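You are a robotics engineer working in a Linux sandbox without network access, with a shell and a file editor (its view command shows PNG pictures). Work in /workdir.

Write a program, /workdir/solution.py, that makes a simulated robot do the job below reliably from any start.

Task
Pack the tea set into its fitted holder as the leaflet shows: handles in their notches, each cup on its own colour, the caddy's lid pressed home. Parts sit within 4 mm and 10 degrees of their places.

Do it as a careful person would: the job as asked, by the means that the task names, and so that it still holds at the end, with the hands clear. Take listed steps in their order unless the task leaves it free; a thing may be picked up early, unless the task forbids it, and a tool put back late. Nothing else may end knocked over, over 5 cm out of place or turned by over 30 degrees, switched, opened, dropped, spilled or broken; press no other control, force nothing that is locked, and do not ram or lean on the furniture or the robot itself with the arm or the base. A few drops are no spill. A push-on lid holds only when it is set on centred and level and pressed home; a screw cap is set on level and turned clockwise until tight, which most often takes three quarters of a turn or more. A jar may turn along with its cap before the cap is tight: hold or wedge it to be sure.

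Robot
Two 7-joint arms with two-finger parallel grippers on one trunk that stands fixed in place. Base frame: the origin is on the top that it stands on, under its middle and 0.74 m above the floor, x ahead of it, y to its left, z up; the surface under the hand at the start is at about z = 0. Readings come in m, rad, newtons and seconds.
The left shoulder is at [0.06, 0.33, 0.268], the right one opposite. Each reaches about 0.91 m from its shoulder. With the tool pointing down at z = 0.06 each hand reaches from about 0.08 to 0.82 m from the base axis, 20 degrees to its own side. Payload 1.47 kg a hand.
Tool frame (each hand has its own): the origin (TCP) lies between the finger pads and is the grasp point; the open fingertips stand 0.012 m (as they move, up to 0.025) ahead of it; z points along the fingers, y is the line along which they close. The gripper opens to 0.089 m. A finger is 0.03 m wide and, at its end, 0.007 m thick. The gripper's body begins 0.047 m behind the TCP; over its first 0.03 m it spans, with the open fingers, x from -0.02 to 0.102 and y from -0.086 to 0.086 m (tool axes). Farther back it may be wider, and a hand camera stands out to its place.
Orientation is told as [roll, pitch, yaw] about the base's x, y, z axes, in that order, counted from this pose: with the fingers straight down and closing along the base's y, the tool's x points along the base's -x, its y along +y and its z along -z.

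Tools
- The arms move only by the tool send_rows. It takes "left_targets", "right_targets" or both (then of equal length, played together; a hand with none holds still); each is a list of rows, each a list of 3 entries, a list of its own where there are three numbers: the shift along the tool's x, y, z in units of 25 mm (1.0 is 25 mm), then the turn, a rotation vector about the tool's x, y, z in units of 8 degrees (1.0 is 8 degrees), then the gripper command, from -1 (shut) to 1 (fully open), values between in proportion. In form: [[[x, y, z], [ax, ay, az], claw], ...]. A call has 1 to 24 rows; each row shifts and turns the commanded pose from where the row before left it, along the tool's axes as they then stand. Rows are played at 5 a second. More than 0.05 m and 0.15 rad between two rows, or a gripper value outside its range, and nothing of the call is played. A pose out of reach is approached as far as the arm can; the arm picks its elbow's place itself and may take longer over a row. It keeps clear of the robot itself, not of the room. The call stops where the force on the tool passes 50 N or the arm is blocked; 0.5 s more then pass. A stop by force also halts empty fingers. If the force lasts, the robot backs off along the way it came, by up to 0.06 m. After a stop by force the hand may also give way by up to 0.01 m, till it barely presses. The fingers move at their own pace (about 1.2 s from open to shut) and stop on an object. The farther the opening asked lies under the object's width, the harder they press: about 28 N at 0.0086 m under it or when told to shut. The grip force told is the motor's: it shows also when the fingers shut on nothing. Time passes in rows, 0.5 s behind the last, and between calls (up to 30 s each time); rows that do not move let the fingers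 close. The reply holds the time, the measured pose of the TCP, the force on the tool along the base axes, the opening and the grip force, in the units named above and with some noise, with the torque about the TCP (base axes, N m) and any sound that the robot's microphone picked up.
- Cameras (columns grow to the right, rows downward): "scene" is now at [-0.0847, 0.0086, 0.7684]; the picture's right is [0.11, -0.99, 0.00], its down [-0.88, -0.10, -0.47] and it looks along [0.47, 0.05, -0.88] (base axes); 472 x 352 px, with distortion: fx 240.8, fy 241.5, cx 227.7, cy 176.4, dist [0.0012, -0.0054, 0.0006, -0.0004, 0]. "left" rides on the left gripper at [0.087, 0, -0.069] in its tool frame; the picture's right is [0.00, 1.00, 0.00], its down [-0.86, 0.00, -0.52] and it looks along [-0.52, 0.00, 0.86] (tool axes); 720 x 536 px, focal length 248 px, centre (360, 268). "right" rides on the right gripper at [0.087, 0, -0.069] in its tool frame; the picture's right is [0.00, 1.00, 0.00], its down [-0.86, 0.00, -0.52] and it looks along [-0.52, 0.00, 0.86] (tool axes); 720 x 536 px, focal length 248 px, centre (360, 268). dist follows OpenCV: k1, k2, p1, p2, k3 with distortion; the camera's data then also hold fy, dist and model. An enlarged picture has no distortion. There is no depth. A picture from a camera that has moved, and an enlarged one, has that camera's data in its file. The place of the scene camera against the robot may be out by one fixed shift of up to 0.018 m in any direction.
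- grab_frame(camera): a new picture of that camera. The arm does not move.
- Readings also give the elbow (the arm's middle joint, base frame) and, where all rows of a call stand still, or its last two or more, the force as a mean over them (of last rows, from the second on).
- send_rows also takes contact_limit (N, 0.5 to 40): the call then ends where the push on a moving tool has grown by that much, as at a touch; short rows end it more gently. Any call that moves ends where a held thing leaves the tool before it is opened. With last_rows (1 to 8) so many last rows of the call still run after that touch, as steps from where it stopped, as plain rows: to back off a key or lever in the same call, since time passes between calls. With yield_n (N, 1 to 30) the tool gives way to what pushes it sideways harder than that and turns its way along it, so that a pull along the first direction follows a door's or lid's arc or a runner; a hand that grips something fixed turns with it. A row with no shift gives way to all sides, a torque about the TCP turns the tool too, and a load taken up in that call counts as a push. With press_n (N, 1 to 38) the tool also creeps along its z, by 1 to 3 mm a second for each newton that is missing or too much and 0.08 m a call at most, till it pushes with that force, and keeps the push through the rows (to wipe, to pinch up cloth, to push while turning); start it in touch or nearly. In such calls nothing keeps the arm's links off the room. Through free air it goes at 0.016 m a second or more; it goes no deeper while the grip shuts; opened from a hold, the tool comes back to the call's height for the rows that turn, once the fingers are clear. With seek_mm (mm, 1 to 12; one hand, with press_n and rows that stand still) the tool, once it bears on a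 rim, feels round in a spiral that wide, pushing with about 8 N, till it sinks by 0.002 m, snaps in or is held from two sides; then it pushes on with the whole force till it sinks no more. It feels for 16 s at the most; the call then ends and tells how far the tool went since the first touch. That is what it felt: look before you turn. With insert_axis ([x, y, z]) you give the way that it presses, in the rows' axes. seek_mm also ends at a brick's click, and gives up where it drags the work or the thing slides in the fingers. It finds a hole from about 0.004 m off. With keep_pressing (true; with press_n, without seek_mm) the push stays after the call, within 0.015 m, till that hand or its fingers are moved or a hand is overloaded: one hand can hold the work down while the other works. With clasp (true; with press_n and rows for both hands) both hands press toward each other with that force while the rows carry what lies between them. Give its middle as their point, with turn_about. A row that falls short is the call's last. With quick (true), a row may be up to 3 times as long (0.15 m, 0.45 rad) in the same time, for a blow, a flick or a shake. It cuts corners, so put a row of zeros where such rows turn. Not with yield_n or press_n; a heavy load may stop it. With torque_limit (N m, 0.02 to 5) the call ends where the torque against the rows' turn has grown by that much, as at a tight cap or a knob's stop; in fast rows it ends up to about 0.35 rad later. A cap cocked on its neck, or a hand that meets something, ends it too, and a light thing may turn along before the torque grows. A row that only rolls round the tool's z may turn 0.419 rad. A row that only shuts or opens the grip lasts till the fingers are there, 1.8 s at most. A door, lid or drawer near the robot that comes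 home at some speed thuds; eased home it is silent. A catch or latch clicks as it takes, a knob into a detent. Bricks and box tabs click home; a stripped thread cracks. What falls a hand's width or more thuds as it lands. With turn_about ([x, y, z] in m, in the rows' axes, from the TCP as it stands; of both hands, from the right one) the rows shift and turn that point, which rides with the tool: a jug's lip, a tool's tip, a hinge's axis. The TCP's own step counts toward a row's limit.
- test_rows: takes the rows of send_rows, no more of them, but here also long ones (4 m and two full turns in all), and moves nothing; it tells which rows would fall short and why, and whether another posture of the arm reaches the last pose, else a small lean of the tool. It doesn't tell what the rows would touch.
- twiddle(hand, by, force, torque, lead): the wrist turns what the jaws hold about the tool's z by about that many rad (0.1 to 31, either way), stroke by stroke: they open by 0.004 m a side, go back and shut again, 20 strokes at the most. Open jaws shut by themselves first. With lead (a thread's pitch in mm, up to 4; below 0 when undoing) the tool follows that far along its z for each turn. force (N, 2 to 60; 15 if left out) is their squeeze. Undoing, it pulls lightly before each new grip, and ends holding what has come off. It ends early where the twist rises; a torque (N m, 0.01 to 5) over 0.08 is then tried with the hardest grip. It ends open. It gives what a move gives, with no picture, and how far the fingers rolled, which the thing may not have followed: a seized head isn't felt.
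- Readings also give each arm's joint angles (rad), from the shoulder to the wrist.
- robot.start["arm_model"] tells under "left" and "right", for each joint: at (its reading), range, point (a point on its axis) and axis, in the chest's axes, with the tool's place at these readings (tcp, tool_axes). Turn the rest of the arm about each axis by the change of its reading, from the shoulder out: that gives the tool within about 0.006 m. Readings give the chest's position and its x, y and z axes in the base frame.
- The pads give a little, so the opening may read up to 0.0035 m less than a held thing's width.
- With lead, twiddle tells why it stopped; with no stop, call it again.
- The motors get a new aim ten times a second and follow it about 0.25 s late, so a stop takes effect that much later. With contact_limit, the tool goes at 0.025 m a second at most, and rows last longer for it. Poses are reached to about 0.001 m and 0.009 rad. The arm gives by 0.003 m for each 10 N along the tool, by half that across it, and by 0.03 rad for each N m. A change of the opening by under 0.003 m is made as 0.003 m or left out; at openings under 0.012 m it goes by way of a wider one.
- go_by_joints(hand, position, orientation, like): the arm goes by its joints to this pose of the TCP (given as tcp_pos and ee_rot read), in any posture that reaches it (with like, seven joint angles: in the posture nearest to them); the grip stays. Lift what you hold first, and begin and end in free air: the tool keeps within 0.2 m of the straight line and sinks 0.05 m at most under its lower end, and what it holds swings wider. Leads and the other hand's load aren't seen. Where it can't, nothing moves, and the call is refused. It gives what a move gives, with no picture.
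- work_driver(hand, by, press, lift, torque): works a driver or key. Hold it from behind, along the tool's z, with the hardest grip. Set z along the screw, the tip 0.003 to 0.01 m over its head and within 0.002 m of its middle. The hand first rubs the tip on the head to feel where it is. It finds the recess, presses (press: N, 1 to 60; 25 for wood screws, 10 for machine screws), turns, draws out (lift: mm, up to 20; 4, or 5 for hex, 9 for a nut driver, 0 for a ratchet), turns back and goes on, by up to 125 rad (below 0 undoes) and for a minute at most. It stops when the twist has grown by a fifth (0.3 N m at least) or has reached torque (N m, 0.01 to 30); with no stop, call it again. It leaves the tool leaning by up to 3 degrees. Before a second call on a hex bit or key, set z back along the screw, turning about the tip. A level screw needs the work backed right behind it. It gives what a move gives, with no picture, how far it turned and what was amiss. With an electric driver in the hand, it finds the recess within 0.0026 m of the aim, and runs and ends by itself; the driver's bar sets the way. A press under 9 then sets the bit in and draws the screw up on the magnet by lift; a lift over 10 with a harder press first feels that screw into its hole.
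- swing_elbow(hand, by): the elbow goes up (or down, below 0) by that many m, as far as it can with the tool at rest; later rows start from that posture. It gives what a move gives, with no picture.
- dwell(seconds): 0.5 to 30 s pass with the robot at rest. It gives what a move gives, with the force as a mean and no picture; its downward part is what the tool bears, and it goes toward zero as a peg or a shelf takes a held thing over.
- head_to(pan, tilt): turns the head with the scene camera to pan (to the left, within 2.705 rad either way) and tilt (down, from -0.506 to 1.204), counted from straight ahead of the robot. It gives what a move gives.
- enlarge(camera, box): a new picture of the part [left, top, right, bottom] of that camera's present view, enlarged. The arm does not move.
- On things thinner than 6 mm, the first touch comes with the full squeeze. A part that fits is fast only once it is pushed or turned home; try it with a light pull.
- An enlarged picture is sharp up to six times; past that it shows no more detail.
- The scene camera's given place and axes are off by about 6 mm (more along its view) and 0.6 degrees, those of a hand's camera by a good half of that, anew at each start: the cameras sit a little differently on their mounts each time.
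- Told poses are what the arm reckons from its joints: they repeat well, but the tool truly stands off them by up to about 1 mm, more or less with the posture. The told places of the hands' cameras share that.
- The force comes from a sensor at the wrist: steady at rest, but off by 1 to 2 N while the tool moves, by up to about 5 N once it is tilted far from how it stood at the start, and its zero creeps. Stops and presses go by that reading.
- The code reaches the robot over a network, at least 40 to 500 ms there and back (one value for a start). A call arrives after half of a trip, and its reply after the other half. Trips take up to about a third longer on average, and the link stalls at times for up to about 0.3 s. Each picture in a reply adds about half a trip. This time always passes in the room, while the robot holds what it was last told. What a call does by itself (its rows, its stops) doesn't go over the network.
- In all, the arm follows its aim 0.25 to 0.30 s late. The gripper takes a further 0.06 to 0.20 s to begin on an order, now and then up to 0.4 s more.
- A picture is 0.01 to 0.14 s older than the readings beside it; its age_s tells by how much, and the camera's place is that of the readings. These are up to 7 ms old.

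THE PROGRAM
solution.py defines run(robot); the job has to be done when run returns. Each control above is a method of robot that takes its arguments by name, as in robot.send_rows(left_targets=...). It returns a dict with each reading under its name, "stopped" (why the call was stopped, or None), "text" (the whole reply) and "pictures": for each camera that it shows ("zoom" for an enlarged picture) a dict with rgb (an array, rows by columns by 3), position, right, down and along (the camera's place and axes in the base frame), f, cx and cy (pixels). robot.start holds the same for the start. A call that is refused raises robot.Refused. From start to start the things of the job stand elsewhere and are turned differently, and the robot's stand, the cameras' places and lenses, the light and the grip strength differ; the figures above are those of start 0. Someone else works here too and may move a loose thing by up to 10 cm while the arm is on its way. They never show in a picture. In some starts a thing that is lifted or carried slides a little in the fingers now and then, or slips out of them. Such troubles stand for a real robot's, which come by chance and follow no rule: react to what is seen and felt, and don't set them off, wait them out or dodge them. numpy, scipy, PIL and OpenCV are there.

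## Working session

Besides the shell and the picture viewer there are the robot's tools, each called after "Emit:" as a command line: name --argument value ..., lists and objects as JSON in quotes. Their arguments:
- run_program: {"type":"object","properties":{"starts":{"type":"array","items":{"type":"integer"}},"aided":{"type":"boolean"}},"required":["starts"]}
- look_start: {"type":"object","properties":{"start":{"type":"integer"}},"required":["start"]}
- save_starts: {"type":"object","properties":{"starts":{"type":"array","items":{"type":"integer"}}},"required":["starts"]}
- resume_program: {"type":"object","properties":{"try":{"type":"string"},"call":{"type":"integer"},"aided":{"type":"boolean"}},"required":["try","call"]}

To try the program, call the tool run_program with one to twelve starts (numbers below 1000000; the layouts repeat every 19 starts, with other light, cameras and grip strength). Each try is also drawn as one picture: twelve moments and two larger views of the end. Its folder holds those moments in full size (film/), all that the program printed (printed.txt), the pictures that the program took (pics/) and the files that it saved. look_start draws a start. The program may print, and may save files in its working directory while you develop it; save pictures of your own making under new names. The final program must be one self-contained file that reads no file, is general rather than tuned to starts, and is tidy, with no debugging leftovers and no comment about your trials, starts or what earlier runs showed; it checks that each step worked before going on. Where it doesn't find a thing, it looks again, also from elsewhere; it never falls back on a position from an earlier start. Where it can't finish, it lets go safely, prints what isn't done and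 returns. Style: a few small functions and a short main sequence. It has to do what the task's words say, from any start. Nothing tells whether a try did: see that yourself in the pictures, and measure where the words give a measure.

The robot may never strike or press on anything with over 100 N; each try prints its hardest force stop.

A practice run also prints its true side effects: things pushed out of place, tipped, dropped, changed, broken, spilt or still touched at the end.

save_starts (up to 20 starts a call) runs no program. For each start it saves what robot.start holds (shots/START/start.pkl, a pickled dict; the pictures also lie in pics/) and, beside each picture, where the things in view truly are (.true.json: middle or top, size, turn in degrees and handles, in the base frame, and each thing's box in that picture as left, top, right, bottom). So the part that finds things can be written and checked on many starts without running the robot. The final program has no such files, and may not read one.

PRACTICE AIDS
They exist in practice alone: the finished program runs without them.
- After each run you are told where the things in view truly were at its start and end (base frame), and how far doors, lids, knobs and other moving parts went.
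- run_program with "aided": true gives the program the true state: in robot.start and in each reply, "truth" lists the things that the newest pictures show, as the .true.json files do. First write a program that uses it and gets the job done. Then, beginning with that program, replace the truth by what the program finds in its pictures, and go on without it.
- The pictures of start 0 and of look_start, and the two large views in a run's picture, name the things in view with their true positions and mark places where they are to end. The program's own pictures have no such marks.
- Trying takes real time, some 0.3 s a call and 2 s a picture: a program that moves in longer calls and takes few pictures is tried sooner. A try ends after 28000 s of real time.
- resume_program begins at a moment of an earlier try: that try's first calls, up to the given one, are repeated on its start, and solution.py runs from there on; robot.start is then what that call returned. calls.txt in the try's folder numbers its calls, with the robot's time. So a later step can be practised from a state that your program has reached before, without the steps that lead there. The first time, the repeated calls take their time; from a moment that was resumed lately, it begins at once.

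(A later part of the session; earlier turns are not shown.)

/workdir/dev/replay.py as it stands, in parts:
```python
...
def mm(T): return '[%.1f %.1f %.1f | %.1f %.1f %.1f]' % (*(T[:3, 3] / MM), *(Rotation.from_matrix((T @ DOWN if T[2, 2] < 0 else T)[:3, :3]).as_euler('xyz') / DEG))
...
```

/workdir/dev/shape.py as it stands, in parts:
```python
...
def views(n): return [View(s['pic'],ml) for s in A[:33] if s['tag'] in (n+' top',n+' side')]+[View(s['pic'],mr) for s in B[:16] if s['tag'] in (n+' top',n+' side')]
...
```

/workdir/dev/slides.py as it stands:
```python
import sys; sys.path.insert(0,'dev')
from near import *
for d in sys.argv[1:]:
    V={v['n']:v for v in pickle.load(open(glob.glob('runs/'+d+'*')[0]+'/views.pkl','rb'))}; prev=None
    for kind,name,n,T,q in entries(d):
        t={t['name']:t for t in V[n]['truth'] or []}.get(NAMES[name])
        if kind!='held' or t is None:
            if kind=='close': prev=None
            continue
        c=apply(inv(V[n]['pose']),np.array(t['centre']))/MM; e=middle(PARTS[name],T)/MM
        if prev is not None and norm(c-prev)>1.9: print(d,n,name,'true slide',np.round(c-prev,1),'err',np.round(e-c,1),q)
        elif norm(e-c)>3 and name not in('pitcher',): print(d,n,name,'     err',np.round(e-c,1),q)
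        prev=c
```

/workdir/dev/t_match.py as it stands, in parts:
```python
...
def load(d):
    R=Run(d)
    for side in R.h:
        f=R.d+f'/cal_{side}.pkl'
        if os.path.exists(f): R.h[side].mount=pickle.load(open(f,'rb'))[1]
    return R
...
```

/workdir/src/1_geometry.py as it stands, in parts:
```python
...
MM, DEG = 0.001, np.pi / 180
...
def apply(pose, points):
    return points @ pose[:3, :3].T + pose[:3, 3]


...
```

```bash
cd /workdir && cat dev/track.py; python dev/track.py 015_start44 pitcher; python dev/track.py 015_start46 "caddy lid"; ./L 015_start44 "plan pitcher" 26 200; ./L 015_start46 "SETBACK caddy lid the grip" 18 200
```

```text
import sys,pickle,glob,numpy as np
V=pickle.load(open(glob.glob('runs/'+sys.argv[1]+'*')[0]+'/views.pkl','rb'))
last={}
for v in V:
    for t in v['truth'] or []:
        if any(k in t['name'] for k in sys.argv[2:]):
            c=np.array(t['centre'])*1e3; y=t.get('yaw',0)
            if t['name'] not in last or np.abs(c-last[t['name']][0]).max()>1.1 or abs(y-last[t['name']][1])>1.5:
                print(v['n'],t['name'],np.round(c,1),y,np.round(np.array(t['size'])*1e3)); last[t['name']]=(c,y)
6 white pitcher [313. 282.  35.] -145.0 [78. 52. 58.]
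83 white pitcher [312. 283.  50.] -145.0 [78. 52. 58.]
86 white pitcher [358. -29.  68.] -93.0 [78. 52. 58.]
88 white pitcher [355. -25.  81.] -108.0 [78. 52. 58.]
100 white pitcher [377. 323.  35.] 82.0 [78. 52. 58.]
117 white pitcher [378. 322.  51.] 82.0 [78. 52. 58.]
120 white pitcher [366. -48.  55.] -89.0 [78. 52. 58.]
122 white pitcher [368. -47.  69.] -90.0 [78. 52. 58.]
126 white pitcher [367. -52.  69.] -89.0 [78. 52. 58.]
142 white pitcher [380. 329.  35.] 83.0 [78. 52. 58.]
189 white pitcher [380. 329.  51.] 83.0 [78. 52. 58.]
192 white pitcher [366. -46.  74.] -89.0 [78. 52. 58.]
197 white pitcher [368. -47.  49.] -90.0 [78. 52. 58.]
6 gold caddy lid [ 367. -338.   14.] 50.0 [49. 49. 15.]
173 gold caddy lid [ 315. -301.   14.] 48.0 [49. 49. 15.]
242 gold caddy lid [ 315. -301.   29.] 48.0 [49. 49. 15.]
244 gold caddy lid [ 368. -122.   94.] 64.0 [49. 49. 15.]
249 gold caddy lid [ 369. -123.   73.] 64.0 [49. 49. 15.]
96:plan pitcher left (0, 210, 0) (0, 210, 0) 0.28 0.03 tries 1
97-   rows left 18 [317.3 284.6 116.5 | -0.3 -0.3 64.7] off [0.4 -0.7 -0.0 | 0.2 -0.1 0.2] w 64.9 [-0.4  0.1 -0.1] 222.3 
98-   pic 78 left
99-close pitcher [316.8 284.8 6.1 | -0.1 0.2 -145.0] moved [0.5 0.2 -0.2 | -0.2 0.0 0.1] 0.68
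100-   rows left 2 [317.4 284.4 101.4 | 0.1 0.0 65.2] off [-0.1 -0.8 -0.1 | -0.1 0.3 -0.2] w 64.9 [-0.3  0.1 -0.2] 223.7 
101-   rows left 12 c5 [315.9 285.6 55.5 | 0.3 -0.4 64.7] off [-0.5 1.1 0.8 | -0.3 -0.1 0.3] w 64.9 [-0.2 -0.1 -0.1] 226.7 
102-   rows left 2 [316.2 285.7 55.8 | 0.2 -0.5 64.7] off [-0.2 -0.2 -0.3 | 0.1 -0.1 -0.0] w 52.1 [0.1 0.1 0.1] 228.4 
103-   rows left 3 [315.8 285.9 70.9 | 0.2 -0.5 64.7] off [-0.0 0.4 -0.1 | 0.0 0.0 -0.0] w 52.1 [ 0.  -0.1 -1. ] 229.6 
104-   pic 83 left
105-held pitcher [1.0 -0.5 49.6 | -0.6 0.0 -150.0] slid [0.3 -0.5 0.1 | 0.3 0.1 -0.3] 0.45
106-   rows left 26 [367.3 -42.7 112.0 | 0.6 0.0 119.5] off [0.9 0.0 -1.2 | -0.0 0.3 0.3] w 50.0 [-0.2  0.1 -0.7] 236.2 
107-   rows left 26 [368.3 -43.1 97.7 | 0.6 0.3 120.0] off [1.8 -0.6 -1.9 | -0.1 0.6 -0.2] w 50.0 [ 1.8 -1.8  0.8] 237.2 
108-   pic 86 left
109-held pitcher [8.0 -0.8 60.7 | -5.0 -9.2 -149.9] slid [6.0 3.6 -11.1 | 4.4 -9.2 0.0] 0.22
110-refit [320.1 -20.0 34.3 | -0.0 -0.0 -0.0] 0.61
111-hover [320.1 -20.0 34.3 | -0.0 -0.0 -0.0] off [8.3 4.7 -9.4 | 4.8 -9.8 0.0]
112-   rows left 5 [367.1 -44.1 106.4 | -0.2 -11.0 119.3] off [-1.6 0.8 1.4 | -0.0 -0.5 0.4] w 50.0 [ 0.   0.  -0.8] 239.7 
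113-   pic 88 left
114-held pitcher [-4.1 -0.9 60.9 | 5.4 10.8 -152.1] slid [-10.4 -5.8 2.1 | -10.3 20.1 0.5] 0.12
115-   rows left 2 [367.3 -44.4 106.6 | -0.2 -11.0 119.3] off [0.0 0.0 -0.2 | -0.1 0.0 0.1] w 50.0 [-0.1  0.2 -0.9] 241.4 
116-   rows left 27 [322.1 271.3 93.2 | -0.2 -10.8 67.8] off [0.5 0.9 -0.1 | -0.1 -0.1 -0.5] w 50.0 [ 0.2 -0.1 -1. ] 247.3 
117-   rows left 27 [313.4 282.5 87.4 | -0.2 -10.8 65.0] off [0.1 1.0 -0.2 | -0.1 -0.1 -0.3] w 50.0 [-0.1  0.1 -1.1] 248.6 
118-   rows left 8 c5 [314.4 282.3 73.4 | -0.1 -10.9 65.0] off [-3.3 -1.0 -15.8 | -0.1 -0.1 0.0] w 50.0 [-0.5  0.3  0.5] stopped in row 6 (left hand): the force on the tool changed by as much as was a
119-   rows left 2 [314.3 282.4 73.3 | -0.1 -10.9 65.0] off [-0.0 0.1 0.1 | -0.0 0.0 -0.0] w 59.6 [-0.1 -0.1 -0.3] 251.8 
120-   rows left 6 [313.5 282.5 124.0 | -0.1 -10.9 65.0] off [0.1 0.8 -0.7 | 0.0 0.0 0.0] w 59.6 [ 0.1  0.  -0.4] 253.7 
121-SETBACK pitcher it is not in the hand as it should be
122-   rows left 2 [313.6 282.8 199.2 | -0.3 -10.6 64.9] off [-0.2 0.0 0.8 | 0.3 0.3 0.1] w 59.6 [-0.2  0.   0.1] 254.7 
219:SETBACK caddy lid the grip missed it
220-   rows right 3 [366.7 -338.6 200.4 | 1.6 0.0 165.0] off [0.2 0.7 -0.4 | 0.0 0.1 0.0] w 0.0 [ 0.2 -0.3  0.5] 363.6 
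221-   rows right 10 [320.2 -480.5 329.9 | 0.0 0.1 -180.0] off [0.2 0.5 0.1 | 0.0 0.1 -0.0] w 88.8 [0.2 0.3 0.2] 367.5 
222-   rows right 1 [320.3 -480.4 329.8 | 0.0 0.1 -180.0] off [0.1 -0.1 0.2 | -0.0 0.0 -0.0] w 88.8 [0.2 0.1 0.3] 368.3 
223-   unwound right [320.3 -480.4 329.8 | 0.0 0.1 -180.0] False
224-   rows right 14 [366.3 -338.8 219.9 | 0.3 0.1 98.5] off [-0.0 0.7 0.1 | -0.3 0.1 -0.1] w 88.8 [ 0.4 -0.1  0.5] 372.7 
225-   pic 173 right
226-   rows right 14 [366.5 -338.7 219.9 | -0.1 0.1 178.3] off [-0.5 0.0 0.1 | 0.1 0.1 0.1] w 88.8 [ 0.3 -0.1  0.3] 376.3 
227-   pic 175 right
228-   rows right 14 [366.7 -338.6 220.0 | 0.0 0.2 -101.7] off [0.0 -0.3 0.0 | -0.0 0.2 0.1] w 88.8 [ 0.  -0.1  0.5] 379.9 
229-   pic 177 right
230-refit [319.5 -20.1 33.4 | -0.0 -0.0 0.1] 0.75
231-   seen [314.9 -301.5 21.3 | -0.3 -0.4 -0.1] 0.75
232-   seen [264.0 -371.1 21.4 | -5.8 -15.6 121.8] 0.06
233-   seen [365.8 -338.3 6.3 | 0.1 -0.9 -0.0] 0.00
234-   seen [371.9 -124.4 65.9 | -0.0 -0.0 0.0] 0.10
235-found caddy lid [314.9 -301.5 21.3 | -0.3 -0.4 -0.1] 0.75
236-   rows right 1 [366.7 -338.6 220.0 | 0.0 0.2 -101.7] off [-0.3 -0.2 -0.2 | 0.1 0.0 0.0] w 88.8 [0.1 0.  0.4] 385.4 
237-   rows right 13 [319.6 -480.0 330.1 | -0.3 -0.2 179.9] off [-0.4 0.0 -0.1 | 0.3 -0.2 0.1] w 88.8 [0.3 0.1 0.4] 388.6 
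```

```bash
cd /workdir && cat > /tmp/q.py <<'EOF'
import sys; sys.path.insert(0,'dev')
from replay import *
V={v['n']:v for v in pickle.load(open('runs/015_start44/views.pkl','rb'))}
files=dict(zip(V,sorted(glob.glob('runs/015_start44/pics/*_zoom.png'),key=lambda f:int(f.split('/')[-1].split('_')[0]))))
ims=[]
for n in (83,86,88,117,120,122):
    t=[t for t in V[n]['truth'] if 'pitcher' in t['name']][0]; print(n,mm(V[n]['pose']),'%.1f'%(V[n]['width']/MM),t, np.round(apply(inv(V[n]['pose']),np.array(t['centre']))/MM,1))
    ims.append(cv2.resize(np.array(Image.open(files[n]).convert('RGB')),(540,402)))
Image.fromarray(np.vstack([np.hstack(ims[:3]),np.hstack(ims[3:])])).save('view/a.png')
EOF
python /tmp/q.py; sed -n 147,160p runs/015_start44/log.txt | cut -c1-200
```

```text
83 [315.6 286.0 70.7 | 0.1 -0.5 64.8] 52.1 {'name': 'white pitcher', 'centre': [0.312, 0.283, 0.05], 'size': [0.078, 0.052, 0.058], 'yaw': -145.0, 'tilt': 0, 'foot_top_z': [0.021, 0.079]} [ 4.4  1.9 20.7]
86 [368.3 -43.2 97.6 | 0.5 0.4 120.1] 50.0 {'name': 'white pitcher', 'centre': [0.358, -0.029, 0.068], 'size': [0.078, 0.052, 0.058], 'yaw': -93.0, 'tilt': 64, 'foot_top_z': [0.016, 0.121]} [-17.6   1.6  29.5]
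88 [367.3 -44.3 106.4 | -0.3 -11.0 119.4] 50.0 {'name': 'white pitcher', 'centre': [0.355, -0.025, 0.081], 'size': [0.078, 0.052, 0.058], 'yaw': -108.0, 'tilt': 76, 'foot_top_z': [0.031, 0.131]} [-17.6   1.4  29.3]
117 [377.6 317.9 71.0 | -0.0 0.2 -112.8] 50.0 {'name': 'white pitcher', 'centre': [0.378, 0.322, 0.051], 'size': [0.078, 0.052, 0.058], 'yaw': 82.0, 'tilt': 0, 'foot_top_z': [0.022, 0.08]} [ 3.8 -1.1 20. ]
120 [365.1 -42.0 94.9 | -0.1 0.4 75.0] 50.4 {'name': 'white pitcher', 'centre': [0.366, -0.048, 0.055], 'size': [0.078, 0.052, 0.058], 'yaw': -89.0, 'tilt': 2, 'foot_top_z': [0.025, 0.085]} [ 5.2 -2.3 40. ]
122 [368.3 -39.9 108.9 | 0.4 1.7 74.6] 50.4 {'name': 'white pitcher', 'centre': [0.368, -0.047, 0.069], 'size': [0.078, 0.052, 0.058], 'yaw': -90.0, 'tilt': 1, 'foot_top_z': [0.039, 0.1]} [ 5.7 -1.9 40.1]
close pitcher [377.0 318.1 6.0 | -0.1 -0.1 81.8] moved [0.2 0.1 0.0 | 0.0 0.1 -0.4] 0.58
   rows left 2 {} [376.8 318.0 101.3 | 0.1 0.2 -113.4] off [-0.0 -0.0 -0.1 | -0.1 0.0 0.2] w 64.9 [-0.5 -0.2  0. ] None 290.1 
   rows left 12 {'contact_limit': 5} [377.0 318.3 55.5 | 0.0 0.1 -112.9] off [0.3 0.0 0.7 | 0.1 -0.1 -0.2] w 64.9 [-0.4  0.1 -0.4] None 293.2 
   rows left 2 {} [377.1 318.2 55.6 | 0.0 0.2 -112.9] off [-0.1 0.1 -0.1 | 0.0 0.1 0.0] w 50.0 [-0.1 -0.3  0. ] None 295.1 
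   rows left 3 {} [377.2 317.7 71.0 | 0.0 0.2 -112.9] off [-0.4 0.3 -0.4 | 0.0 0.0 0.0] w 50.0 [-0.2  0.2 -1.1] None 296.4 
   pic 117 left
held pitcher [-0.6 -0.0 49.3 | -0.0 0.2 165.2] slid [-0.3 0.0 0.2 | 0.1 0.2 0.0] 0.46
   rows left 27 {} [366.6 -42.1 125.8 | -0.0 0.6 75.1] off [0.2 0.8 -0.4 | -0.0 0.4 0.1] w 50.4 [ 0.   0.1 -1.2] None 302.9 
   rows left 27 {} [365.0 -41.9 94.9 | -0.0 0.4 75.0] off [0.4 2.4 0.5 | -0.0 0.2 0.2] w 50.4 [-0.4  0.3 -0.9] None 304.1 
   pic 120 left
held pitcher [0.3 -0.5 62.3 | -0.9 2.0 164.5] slid [1.0 0.2 -12.9 | 0.9 1.8 0.7] 0.22
refit [319.2 -20.4 34.2 | 0.0 -0.0 -0.0] 0.65
hover [319.2 -20.4 34.2 | 0.0 -0.0 -0.0] off [0.5 -1.6 -13.5 | 0.9 1.6 0.5]
   rows left 4 {} [368.3 -39.8 109.0 | 0.5 1.7 74.5] off [-0.2 -0.6 -0.6 | -0.2 -0.4 0.0] w 50.4 [-0.1  0.1 -1.2] None 306.3 
```

View /workdir/view/a.png

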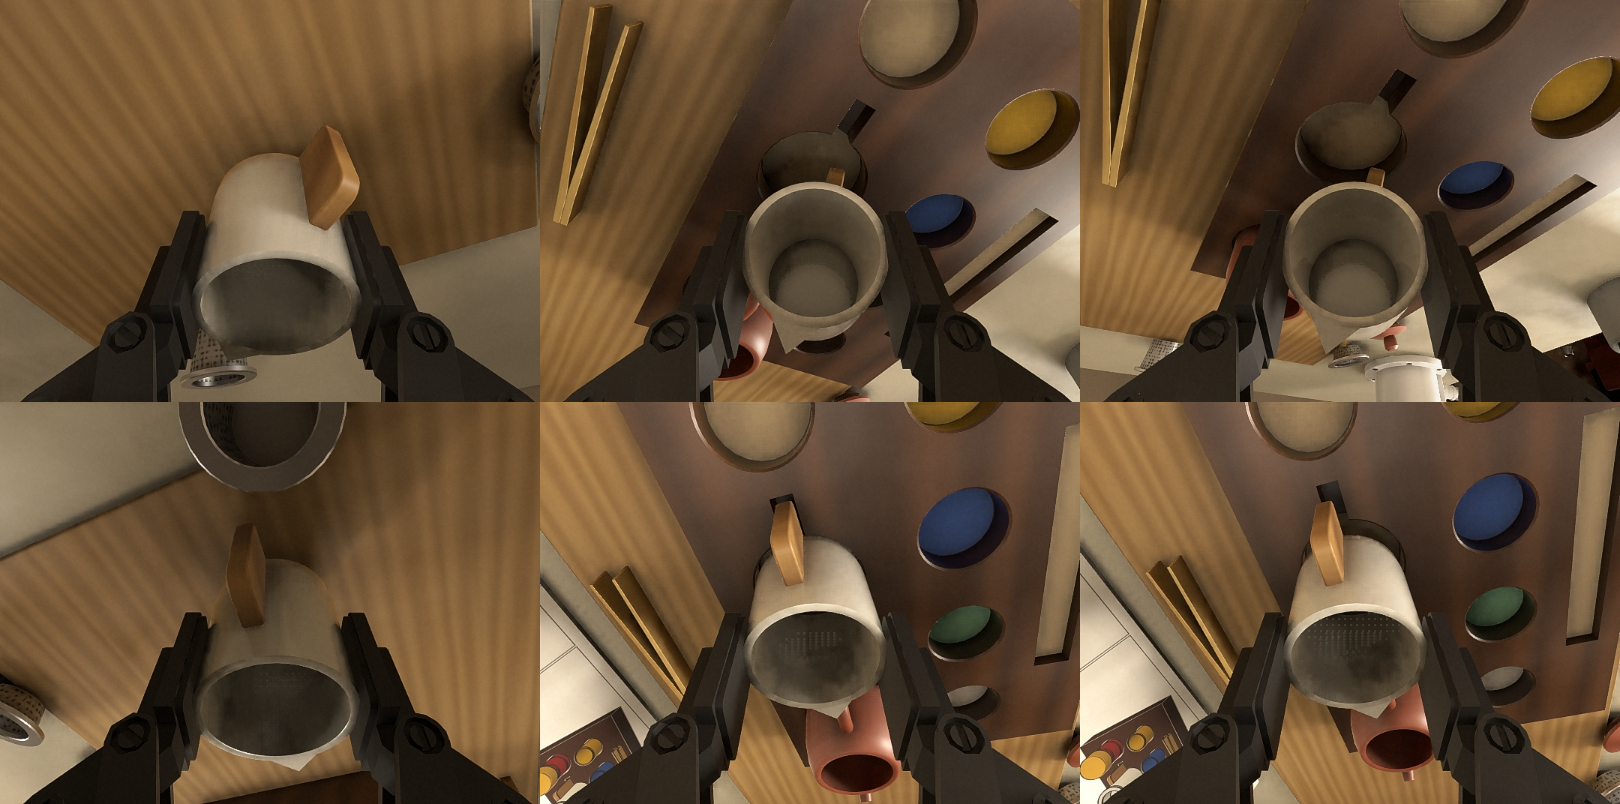

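```bash
cd /workdir && ls runs/015_start44/pics | wc -l; ls runs/015_start44/pics | head -12; sed -n 80,102p runs/015_start44/calls.txt | cut -c1-200; cat dev/mont.py; grep -o " w [0-9.]* " runs/015_start44/log.txt | uniq | tr -d '\n' | cut -c1-900
```

```text
194
000_left.json
000_left.png
000_right.json
000_right.png
000_scene.json
000_scene.png
008_zoom.json
008_zoom.png
010_zoom.json
010_zoom.png
014_zoom.json
014_zoom.png
80 226.7 s send_rows
81 228.4 s send_rows
82 229.6 s send_rows
83 229.8 s enlarge
84 236.2 s send_rows
85 237.2 s send_rows
86 237.4 s enlarge
87 239.7 s send_rows
88 239.8 s enlarge
89 241.4 s send_rows
90 247.3 s send_rows
91 248.6 s send_rows
92 250.3 s send_rows
93 251.8 s send_rows
94 253.7 s send_rows
95 254.7 s send_rows
96 259.8 s send_rows
97 260.6 s send_rows
98 261.6 s go_by_joints
99 265.3 s send_rows
100 265.4 s enlarge
101 268.8 s send_rows
102 268.9 s enlarge
import pickle, sys
from PIL import Image, ImageDraw
def mont(ims, path, cols=3, size=None, tags=None):
    ims=[Image.fromarray(i) if not isinstance(i,Image.Image) else i for i in ims]
    w,h=size or (max(i.size[0] for i in ims), max(i.size[1] for i in ims))
    W=Image.new('RGB',(w*cols,h*((len(ims)+cols-1)//cols)))
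    for k,i in enumerate(ims):
        if size:
            s=min(w/i.size[0],h/i.size[1]); i=i.resize((int(i.size[0]*s),int(i.size[1]*s)),Image.LANCZOS)
        else: i=i.copy()
        if tags: ImageDraw.Draw(i).text((4,4),str(tags[k]),fill=(0,255,255))
        W.paste(i,((k%cols)*w,(k//cols)*h))
    W.save(path)
 w 88.8  w 69.9  w 56.7  w 64.5  w 88.8  w 64.9  w 52.1  w 50.0  w 59.6  w 88.8  w 64.9  w 50.0  w 50.4  w 60.1  w 59.6  w 88.8  w 64.9  w 50.4  w 59.6  w 88.8  w 60.9  w 47.7  w 55.6  w 88.8  w 67.6  w 54.8  w 53.6  w 62.4  w 62.8  w 62.4  w 88.4  w 27.9  w 15.1  w 23.1  w 88.8  w 54.0  w 41.2  w 49.1  w 88.8  w 60.1  w 48.3  w 48.1  w 56.5  w 0.0  w 88.8  w 52.7  w 39.3  w 38.9  w 48.1  w 88.8  w 53.6  w 38.9  w 48.1  w 88.8  w 52.7  w 39.7  w 48.7  w 88.8  w 53.6  w 38.4  w 48.1  w 88.8  w 25.2  w 12.8  w 20.4  w 88.8 
```

```bash
cd /workdir && grep -B12 -A3 "SETBACK pitcher" runs/012_start40/log.txt | cut -c1-210 | head -30; python dev/slides.py 010_start19 010_start20 012_start38 012_start40 012_start41 012_start42 012_start43 012_start45 015_start44 015_start46 | grep "true slide"
cat > solution.py <<'EOF'
import numpy as np
def run(robot):
    print(list(robot.start))
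    def show(tag):
        r = robot.enlarge(camera='left', box=[150,140,570,453])
        t = [t for t in r['truth'] if 'pitcher' in t['name']][0]
        print(tag, t['centre'], t['tilt'], t['yaw'])
    def rows(rs):
        r = robot.send_rows(left_targets=rs)
        print(r['time_s'], r['left_tcp_pos'], r['left_grip_width'], r['left_finger_force'], r['left_contact_force'], r['stopped'])
    show('start')
    rows([[[0,0,-0.8],[0,0,0],-1]]*3); show('up')
    for k in range(4):
        r = robot.dwell(seconds=2); print(r['time_s'], r['left_grip_width'], r['left_finger_force']); show('dwell')
    for k in range(8):
        s = 0.8*(-1)**k
        rows([[[s,0,0],[0,0,0],-1]]*4); show('move')
EOF
```

```text
   rows left 15 {} [227.1 296.8 117.3 | -0.3 -0.8 162.9] off [0.3 -0.1 -0.9 | -0.0 -0.6 -0.0] w 64.4 [ 0.1 -0.3 -0.4] None 191.8 
   pic 68 left
close pitcher [227.0 297.2 6.2 | 0.2 -0.1 -16.9] moved [0.3 0.2 -0.0 | -0.1 -0.4 0.2] 0.63
   rows left 2 {} [226.1 297.2 101.4 | -0.1 0.1 163.3] off [-0.8 0.1 -0.0 | -0.1 -0.0 -0.2] w 64.4 [ 0.  -0.3  0. ] None 194.0 
   rows left 12 {'contact_limit': 5} [227.7 296.6 55.8 | 0.0 0.2 162.9] off [0.9 0.2 0.6 | -0.2 0.1 0.2] w 64.4 [ 0.  -0.2  0.1] None 197.1 
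   rows left 2 {} [227.8 296.5 56.0 | -0.1 0.3 162.8] off [0.1 0.1 -0.2 | 0.1 0.1 0.1] w 52.0 [ 0.5 -0.1  0.1] None 198.8 
   rows left 3 {} [227.4 296.7 71.1 | -0.1 0.3 162.8] off [-0.4 -0.1 -0.1 | -0.0 -0.0 0.0] w 52.0 [ 0.  -0.2 -0.8] None 200.1 
   pic 73 left
held pitcher [-1.6 -0.0 49.9 | -0.1 0.1 180.0] slid [-0.4 -0.3 -0.0 | 0.0 -0.1 -0.3] 0.49
   rows left 23 {} [294.6 237.5 113.9 | -0.1 0.1 138.2] off [-181.1 73.2 -17.7 | 0.3 0.1 -48.0] w 14.0 [-0.1  0.2 -0.3] stopped in row 9 (left hand): the held thing left the tool; the commanded pose is now the 
   rows left 2 {} [294.7 237.5 114.0 | -0.1 0.1 138.2] off [0.1 -0.1 -0.1 | 0.0 0.0 0.0] w 60.0 [ 0.1 -0.2  0. ] None 205.5 
   rows left 7 {} [294.5 237.6 163.6 | -0.1 0.1 138.2] off [-0.2 0.1 0.4 | -0.0 -0.0 0.0] w 60.0 [ 0.1 -0.2  0.1] None 207.6 
SETBACK pitcher stopped in row 9 (left hand): the held thing left the tool; the commanded pose is now the measured one
   rows left 11 {} [294.2 237.4 219.6 | 0.1 0.2 78.4] off [0.2 0.5 0.4 | -0.1 0.2 0.1] w 60.0 [ 0.5 -0.4  0. ] None 210.5 
   pic 78 left
   rows left 13 {} [295.3 238.2 219.6 | -0.2 -0.4 158.6] off [0.3 -0.8 0.4 | 0.2 -0.4 -0.1] w 60.0 [ 0.1 -0.1  0. ] None 214.1 
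012_start43 419 green cup true slide [ 0.  -1.3  3.5] err [ 0.   1.2 -0.2] 0.49
015_start44 86 pitcher true slide [-22.   -0.4   8.8] err [24.3 -0.2  1.9] 0.22
015_start44 120 pitcher true slide [ 1.4 -1.2 20. ] err [ 0.7  0.7 -6.5] 0.22
015_start44 425 yellow cup true slide [-0.3  0.6  4.6] err [-0.3 -0.3  0.5] 0.69
015_start46 354 tongs true slide [-2.6 -0.4 -0.6] err [ 1.6  0.5 -0.8] 0.64
```

Emit:
resume_program --try "015_start44" --call 83 --aided true

```text
start 44: the program ran to its end; ended at 257 s after 27 calls; force stops 0; side effects: none; picture: runs/016_start44/film.png
truly, at the start (base frame, m): clay teapot middle [0.425, 0.201, 0.032], turned 110.0 degrees; deep infuser middle [0.405, 0.389, 0.021], turned 120.0 degrees; clay teapot lid middle [0.181, 0.197, 0.017], turned -168.0 degrees; white pitcher middle [0.313, 0.282, 0.035], turned -145.0 degrees; shallow sieve middle [0.183, 0.293, 0.012], turned 151.0 degrees; small white cup middle [0.331, -0.407, 0.024], turned 24.0 degrees; small green cup middle [0.378, -0.302, 0.024], turned -167.0 degrees; small blue cup middle [0.218, -0.291, 0.024], turned -137.0 degrees; small yellow cup middle [0.374, -0.197, 0.024], turned -162.0 degrees; red tea caddy middle [0.459, -0.239, 0.034], turned -77.0 degrees; bamboo tongs middle [0.478, 0.001, 0.014], turned -90.0 degrees; gold caddy lid middle [0.517, -0.325, 0.012], turned -24.0 degrees; tea set leaflet middle [0.625, -0.02, 0.133], turned -90.0 degrees; fitted tea holder middle [0.32, -0.02, 0.02], turned -90.0 degrees; tea board middle [0.35, -0.02, 0.003], turned -90.0 degrees
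truly, at the end (base frame, m): clay teapot middle [0.368, 0.061, 0.046], turned -90.0 degrees; deep infuser middle [0.405, 0.389, 0.021], turned 120.0 degrees; clay teapot lid middle [0.181, 0.197, 0.017], turned -168.0 degrees; white pitcher middle [0.316, 0.293, 0.035], turned -144.0 degrees; shallow sieve middle [0.183, 0.293, 0.012], turned 151.0 degrees; small white cup middle [0.331, -0.407, 0.024], turned 24.0 degrees; small green cup middle [0.378, -0.302, 0.024], turned -167.0 degrees; small blue cup middle [0.218, -0.291, 0.024], turned -137.0 degrees; small yellow cup middle [0.374, -0.197, 0.024], turned -162.0 degrees; red tea caddy middle [0.459, -0.239, 0.034], turned -77.0 degrees; bamboo tongs middle [0.478, 0.001, 0.014], turned -90.0 degrees; gold caddy lid middle [0.517, -0.325, 0.012], turned -23.0 degrees; fitted tea holder middle [0.32, -0.02, 0.02], turned -90.0 degrees; tea board middle [0.35, -0.02, 0.003], turned -90.0 degrees; tea set leaflet middle [0.625, -0.02, 0.133], turned -90.0 degrees
['stopped', 'text', 'time_s', 'left_tcp_pos', 'left_ee_rot', 'left_contact_force', 'left_ft_torque', 'left_grip_width', 'left_finger_force', 'left_joint angles', 'left_elbow', 'right_tcp_pos', 'right_ee_rot', 'right_contact_force', 'right_ft_torque', 'right_grip_width', 'right_finger_force', 'right_joint angles', 'right_elbow', 'chest position', 'chest axes', 'head pan, tilt', '1.71 times; it has an f, cx and cy of its own', 'truth', 'pictures', 'arm_model']
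start [0.312, 0.283, 0.05] 0 -145.0
231.7 [0.3155, 0.285, 0.1309] 0.0336 1.1 [-0.3, 0.5, -0.6] stopped in row 3 (left hand): the held thing left the tool; the commanded pose is now the measured one
up [0.316, 0.293, 0.035] 0 -144.0
234.5 0.0 21.7
dwell [0.316, 0.293, 0.035] 0 -144.0
237.4 0.0 21.8
dwell [0.316, 0.293, 0.035] 0 -144.0
240.3 0.0 21.7
dwell [0.316, 0.293, 0.035] 0 -144.0
243.2 0.0 22.2
dwell [0.316, 0.293, 0.035] 0 -144.0
244.8 [0.281, 0.2124, 0.1297] 0.0 22.0 [0.0, 0.1, -0.1] None
move [0.316, 0.293, 0.035] 0 -144.0
246.5 [0.315, 0.2856, 0.1306] 0.0 22.5 [-0.2, 0.3, -0.2] None
move [0.316, 0.293, 0.035] 0 -144.0
248.2 [0.2807, 0.2126, 0.1302] 0.0 22.4 [0.0, 0.3, -0.6] None
move [0.316, 0.293, 0.035] 0 -144.0
249.8 [0.3158, 0.2852, 0.1311] 0.0 21.5 [-0.2, 0.0, 0.1] None
move [0.316, 0.293, 0.035] 0 -144.0
251.5 [0.2816, 0.2126, 0.1305] 0.0 21.5 [0.1, 0.3, -0.2] None
move [0.316, 0.293, 0.035] 0 -144.0
253.1 [0.3157, 0.2856, 0.1311] 0.0 21.7 [-0.1, 0.3, -0.8] None
move [0.316, 0.293, 0.035] 0 -144.0
254.8 [0.2807, 0.2123, 0.1303] 0.0 22.2 [-0.3, 0.1, -0.3] None
move [0.316, 0.293, 0.035] 0 -144.0
256.4 [0.3157, 0.286, 0.131] 0.0 21.4 [-0.3, 0.0, -0.4] None
move [0.316, 0.293, 0.035] 0 -144.0
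```

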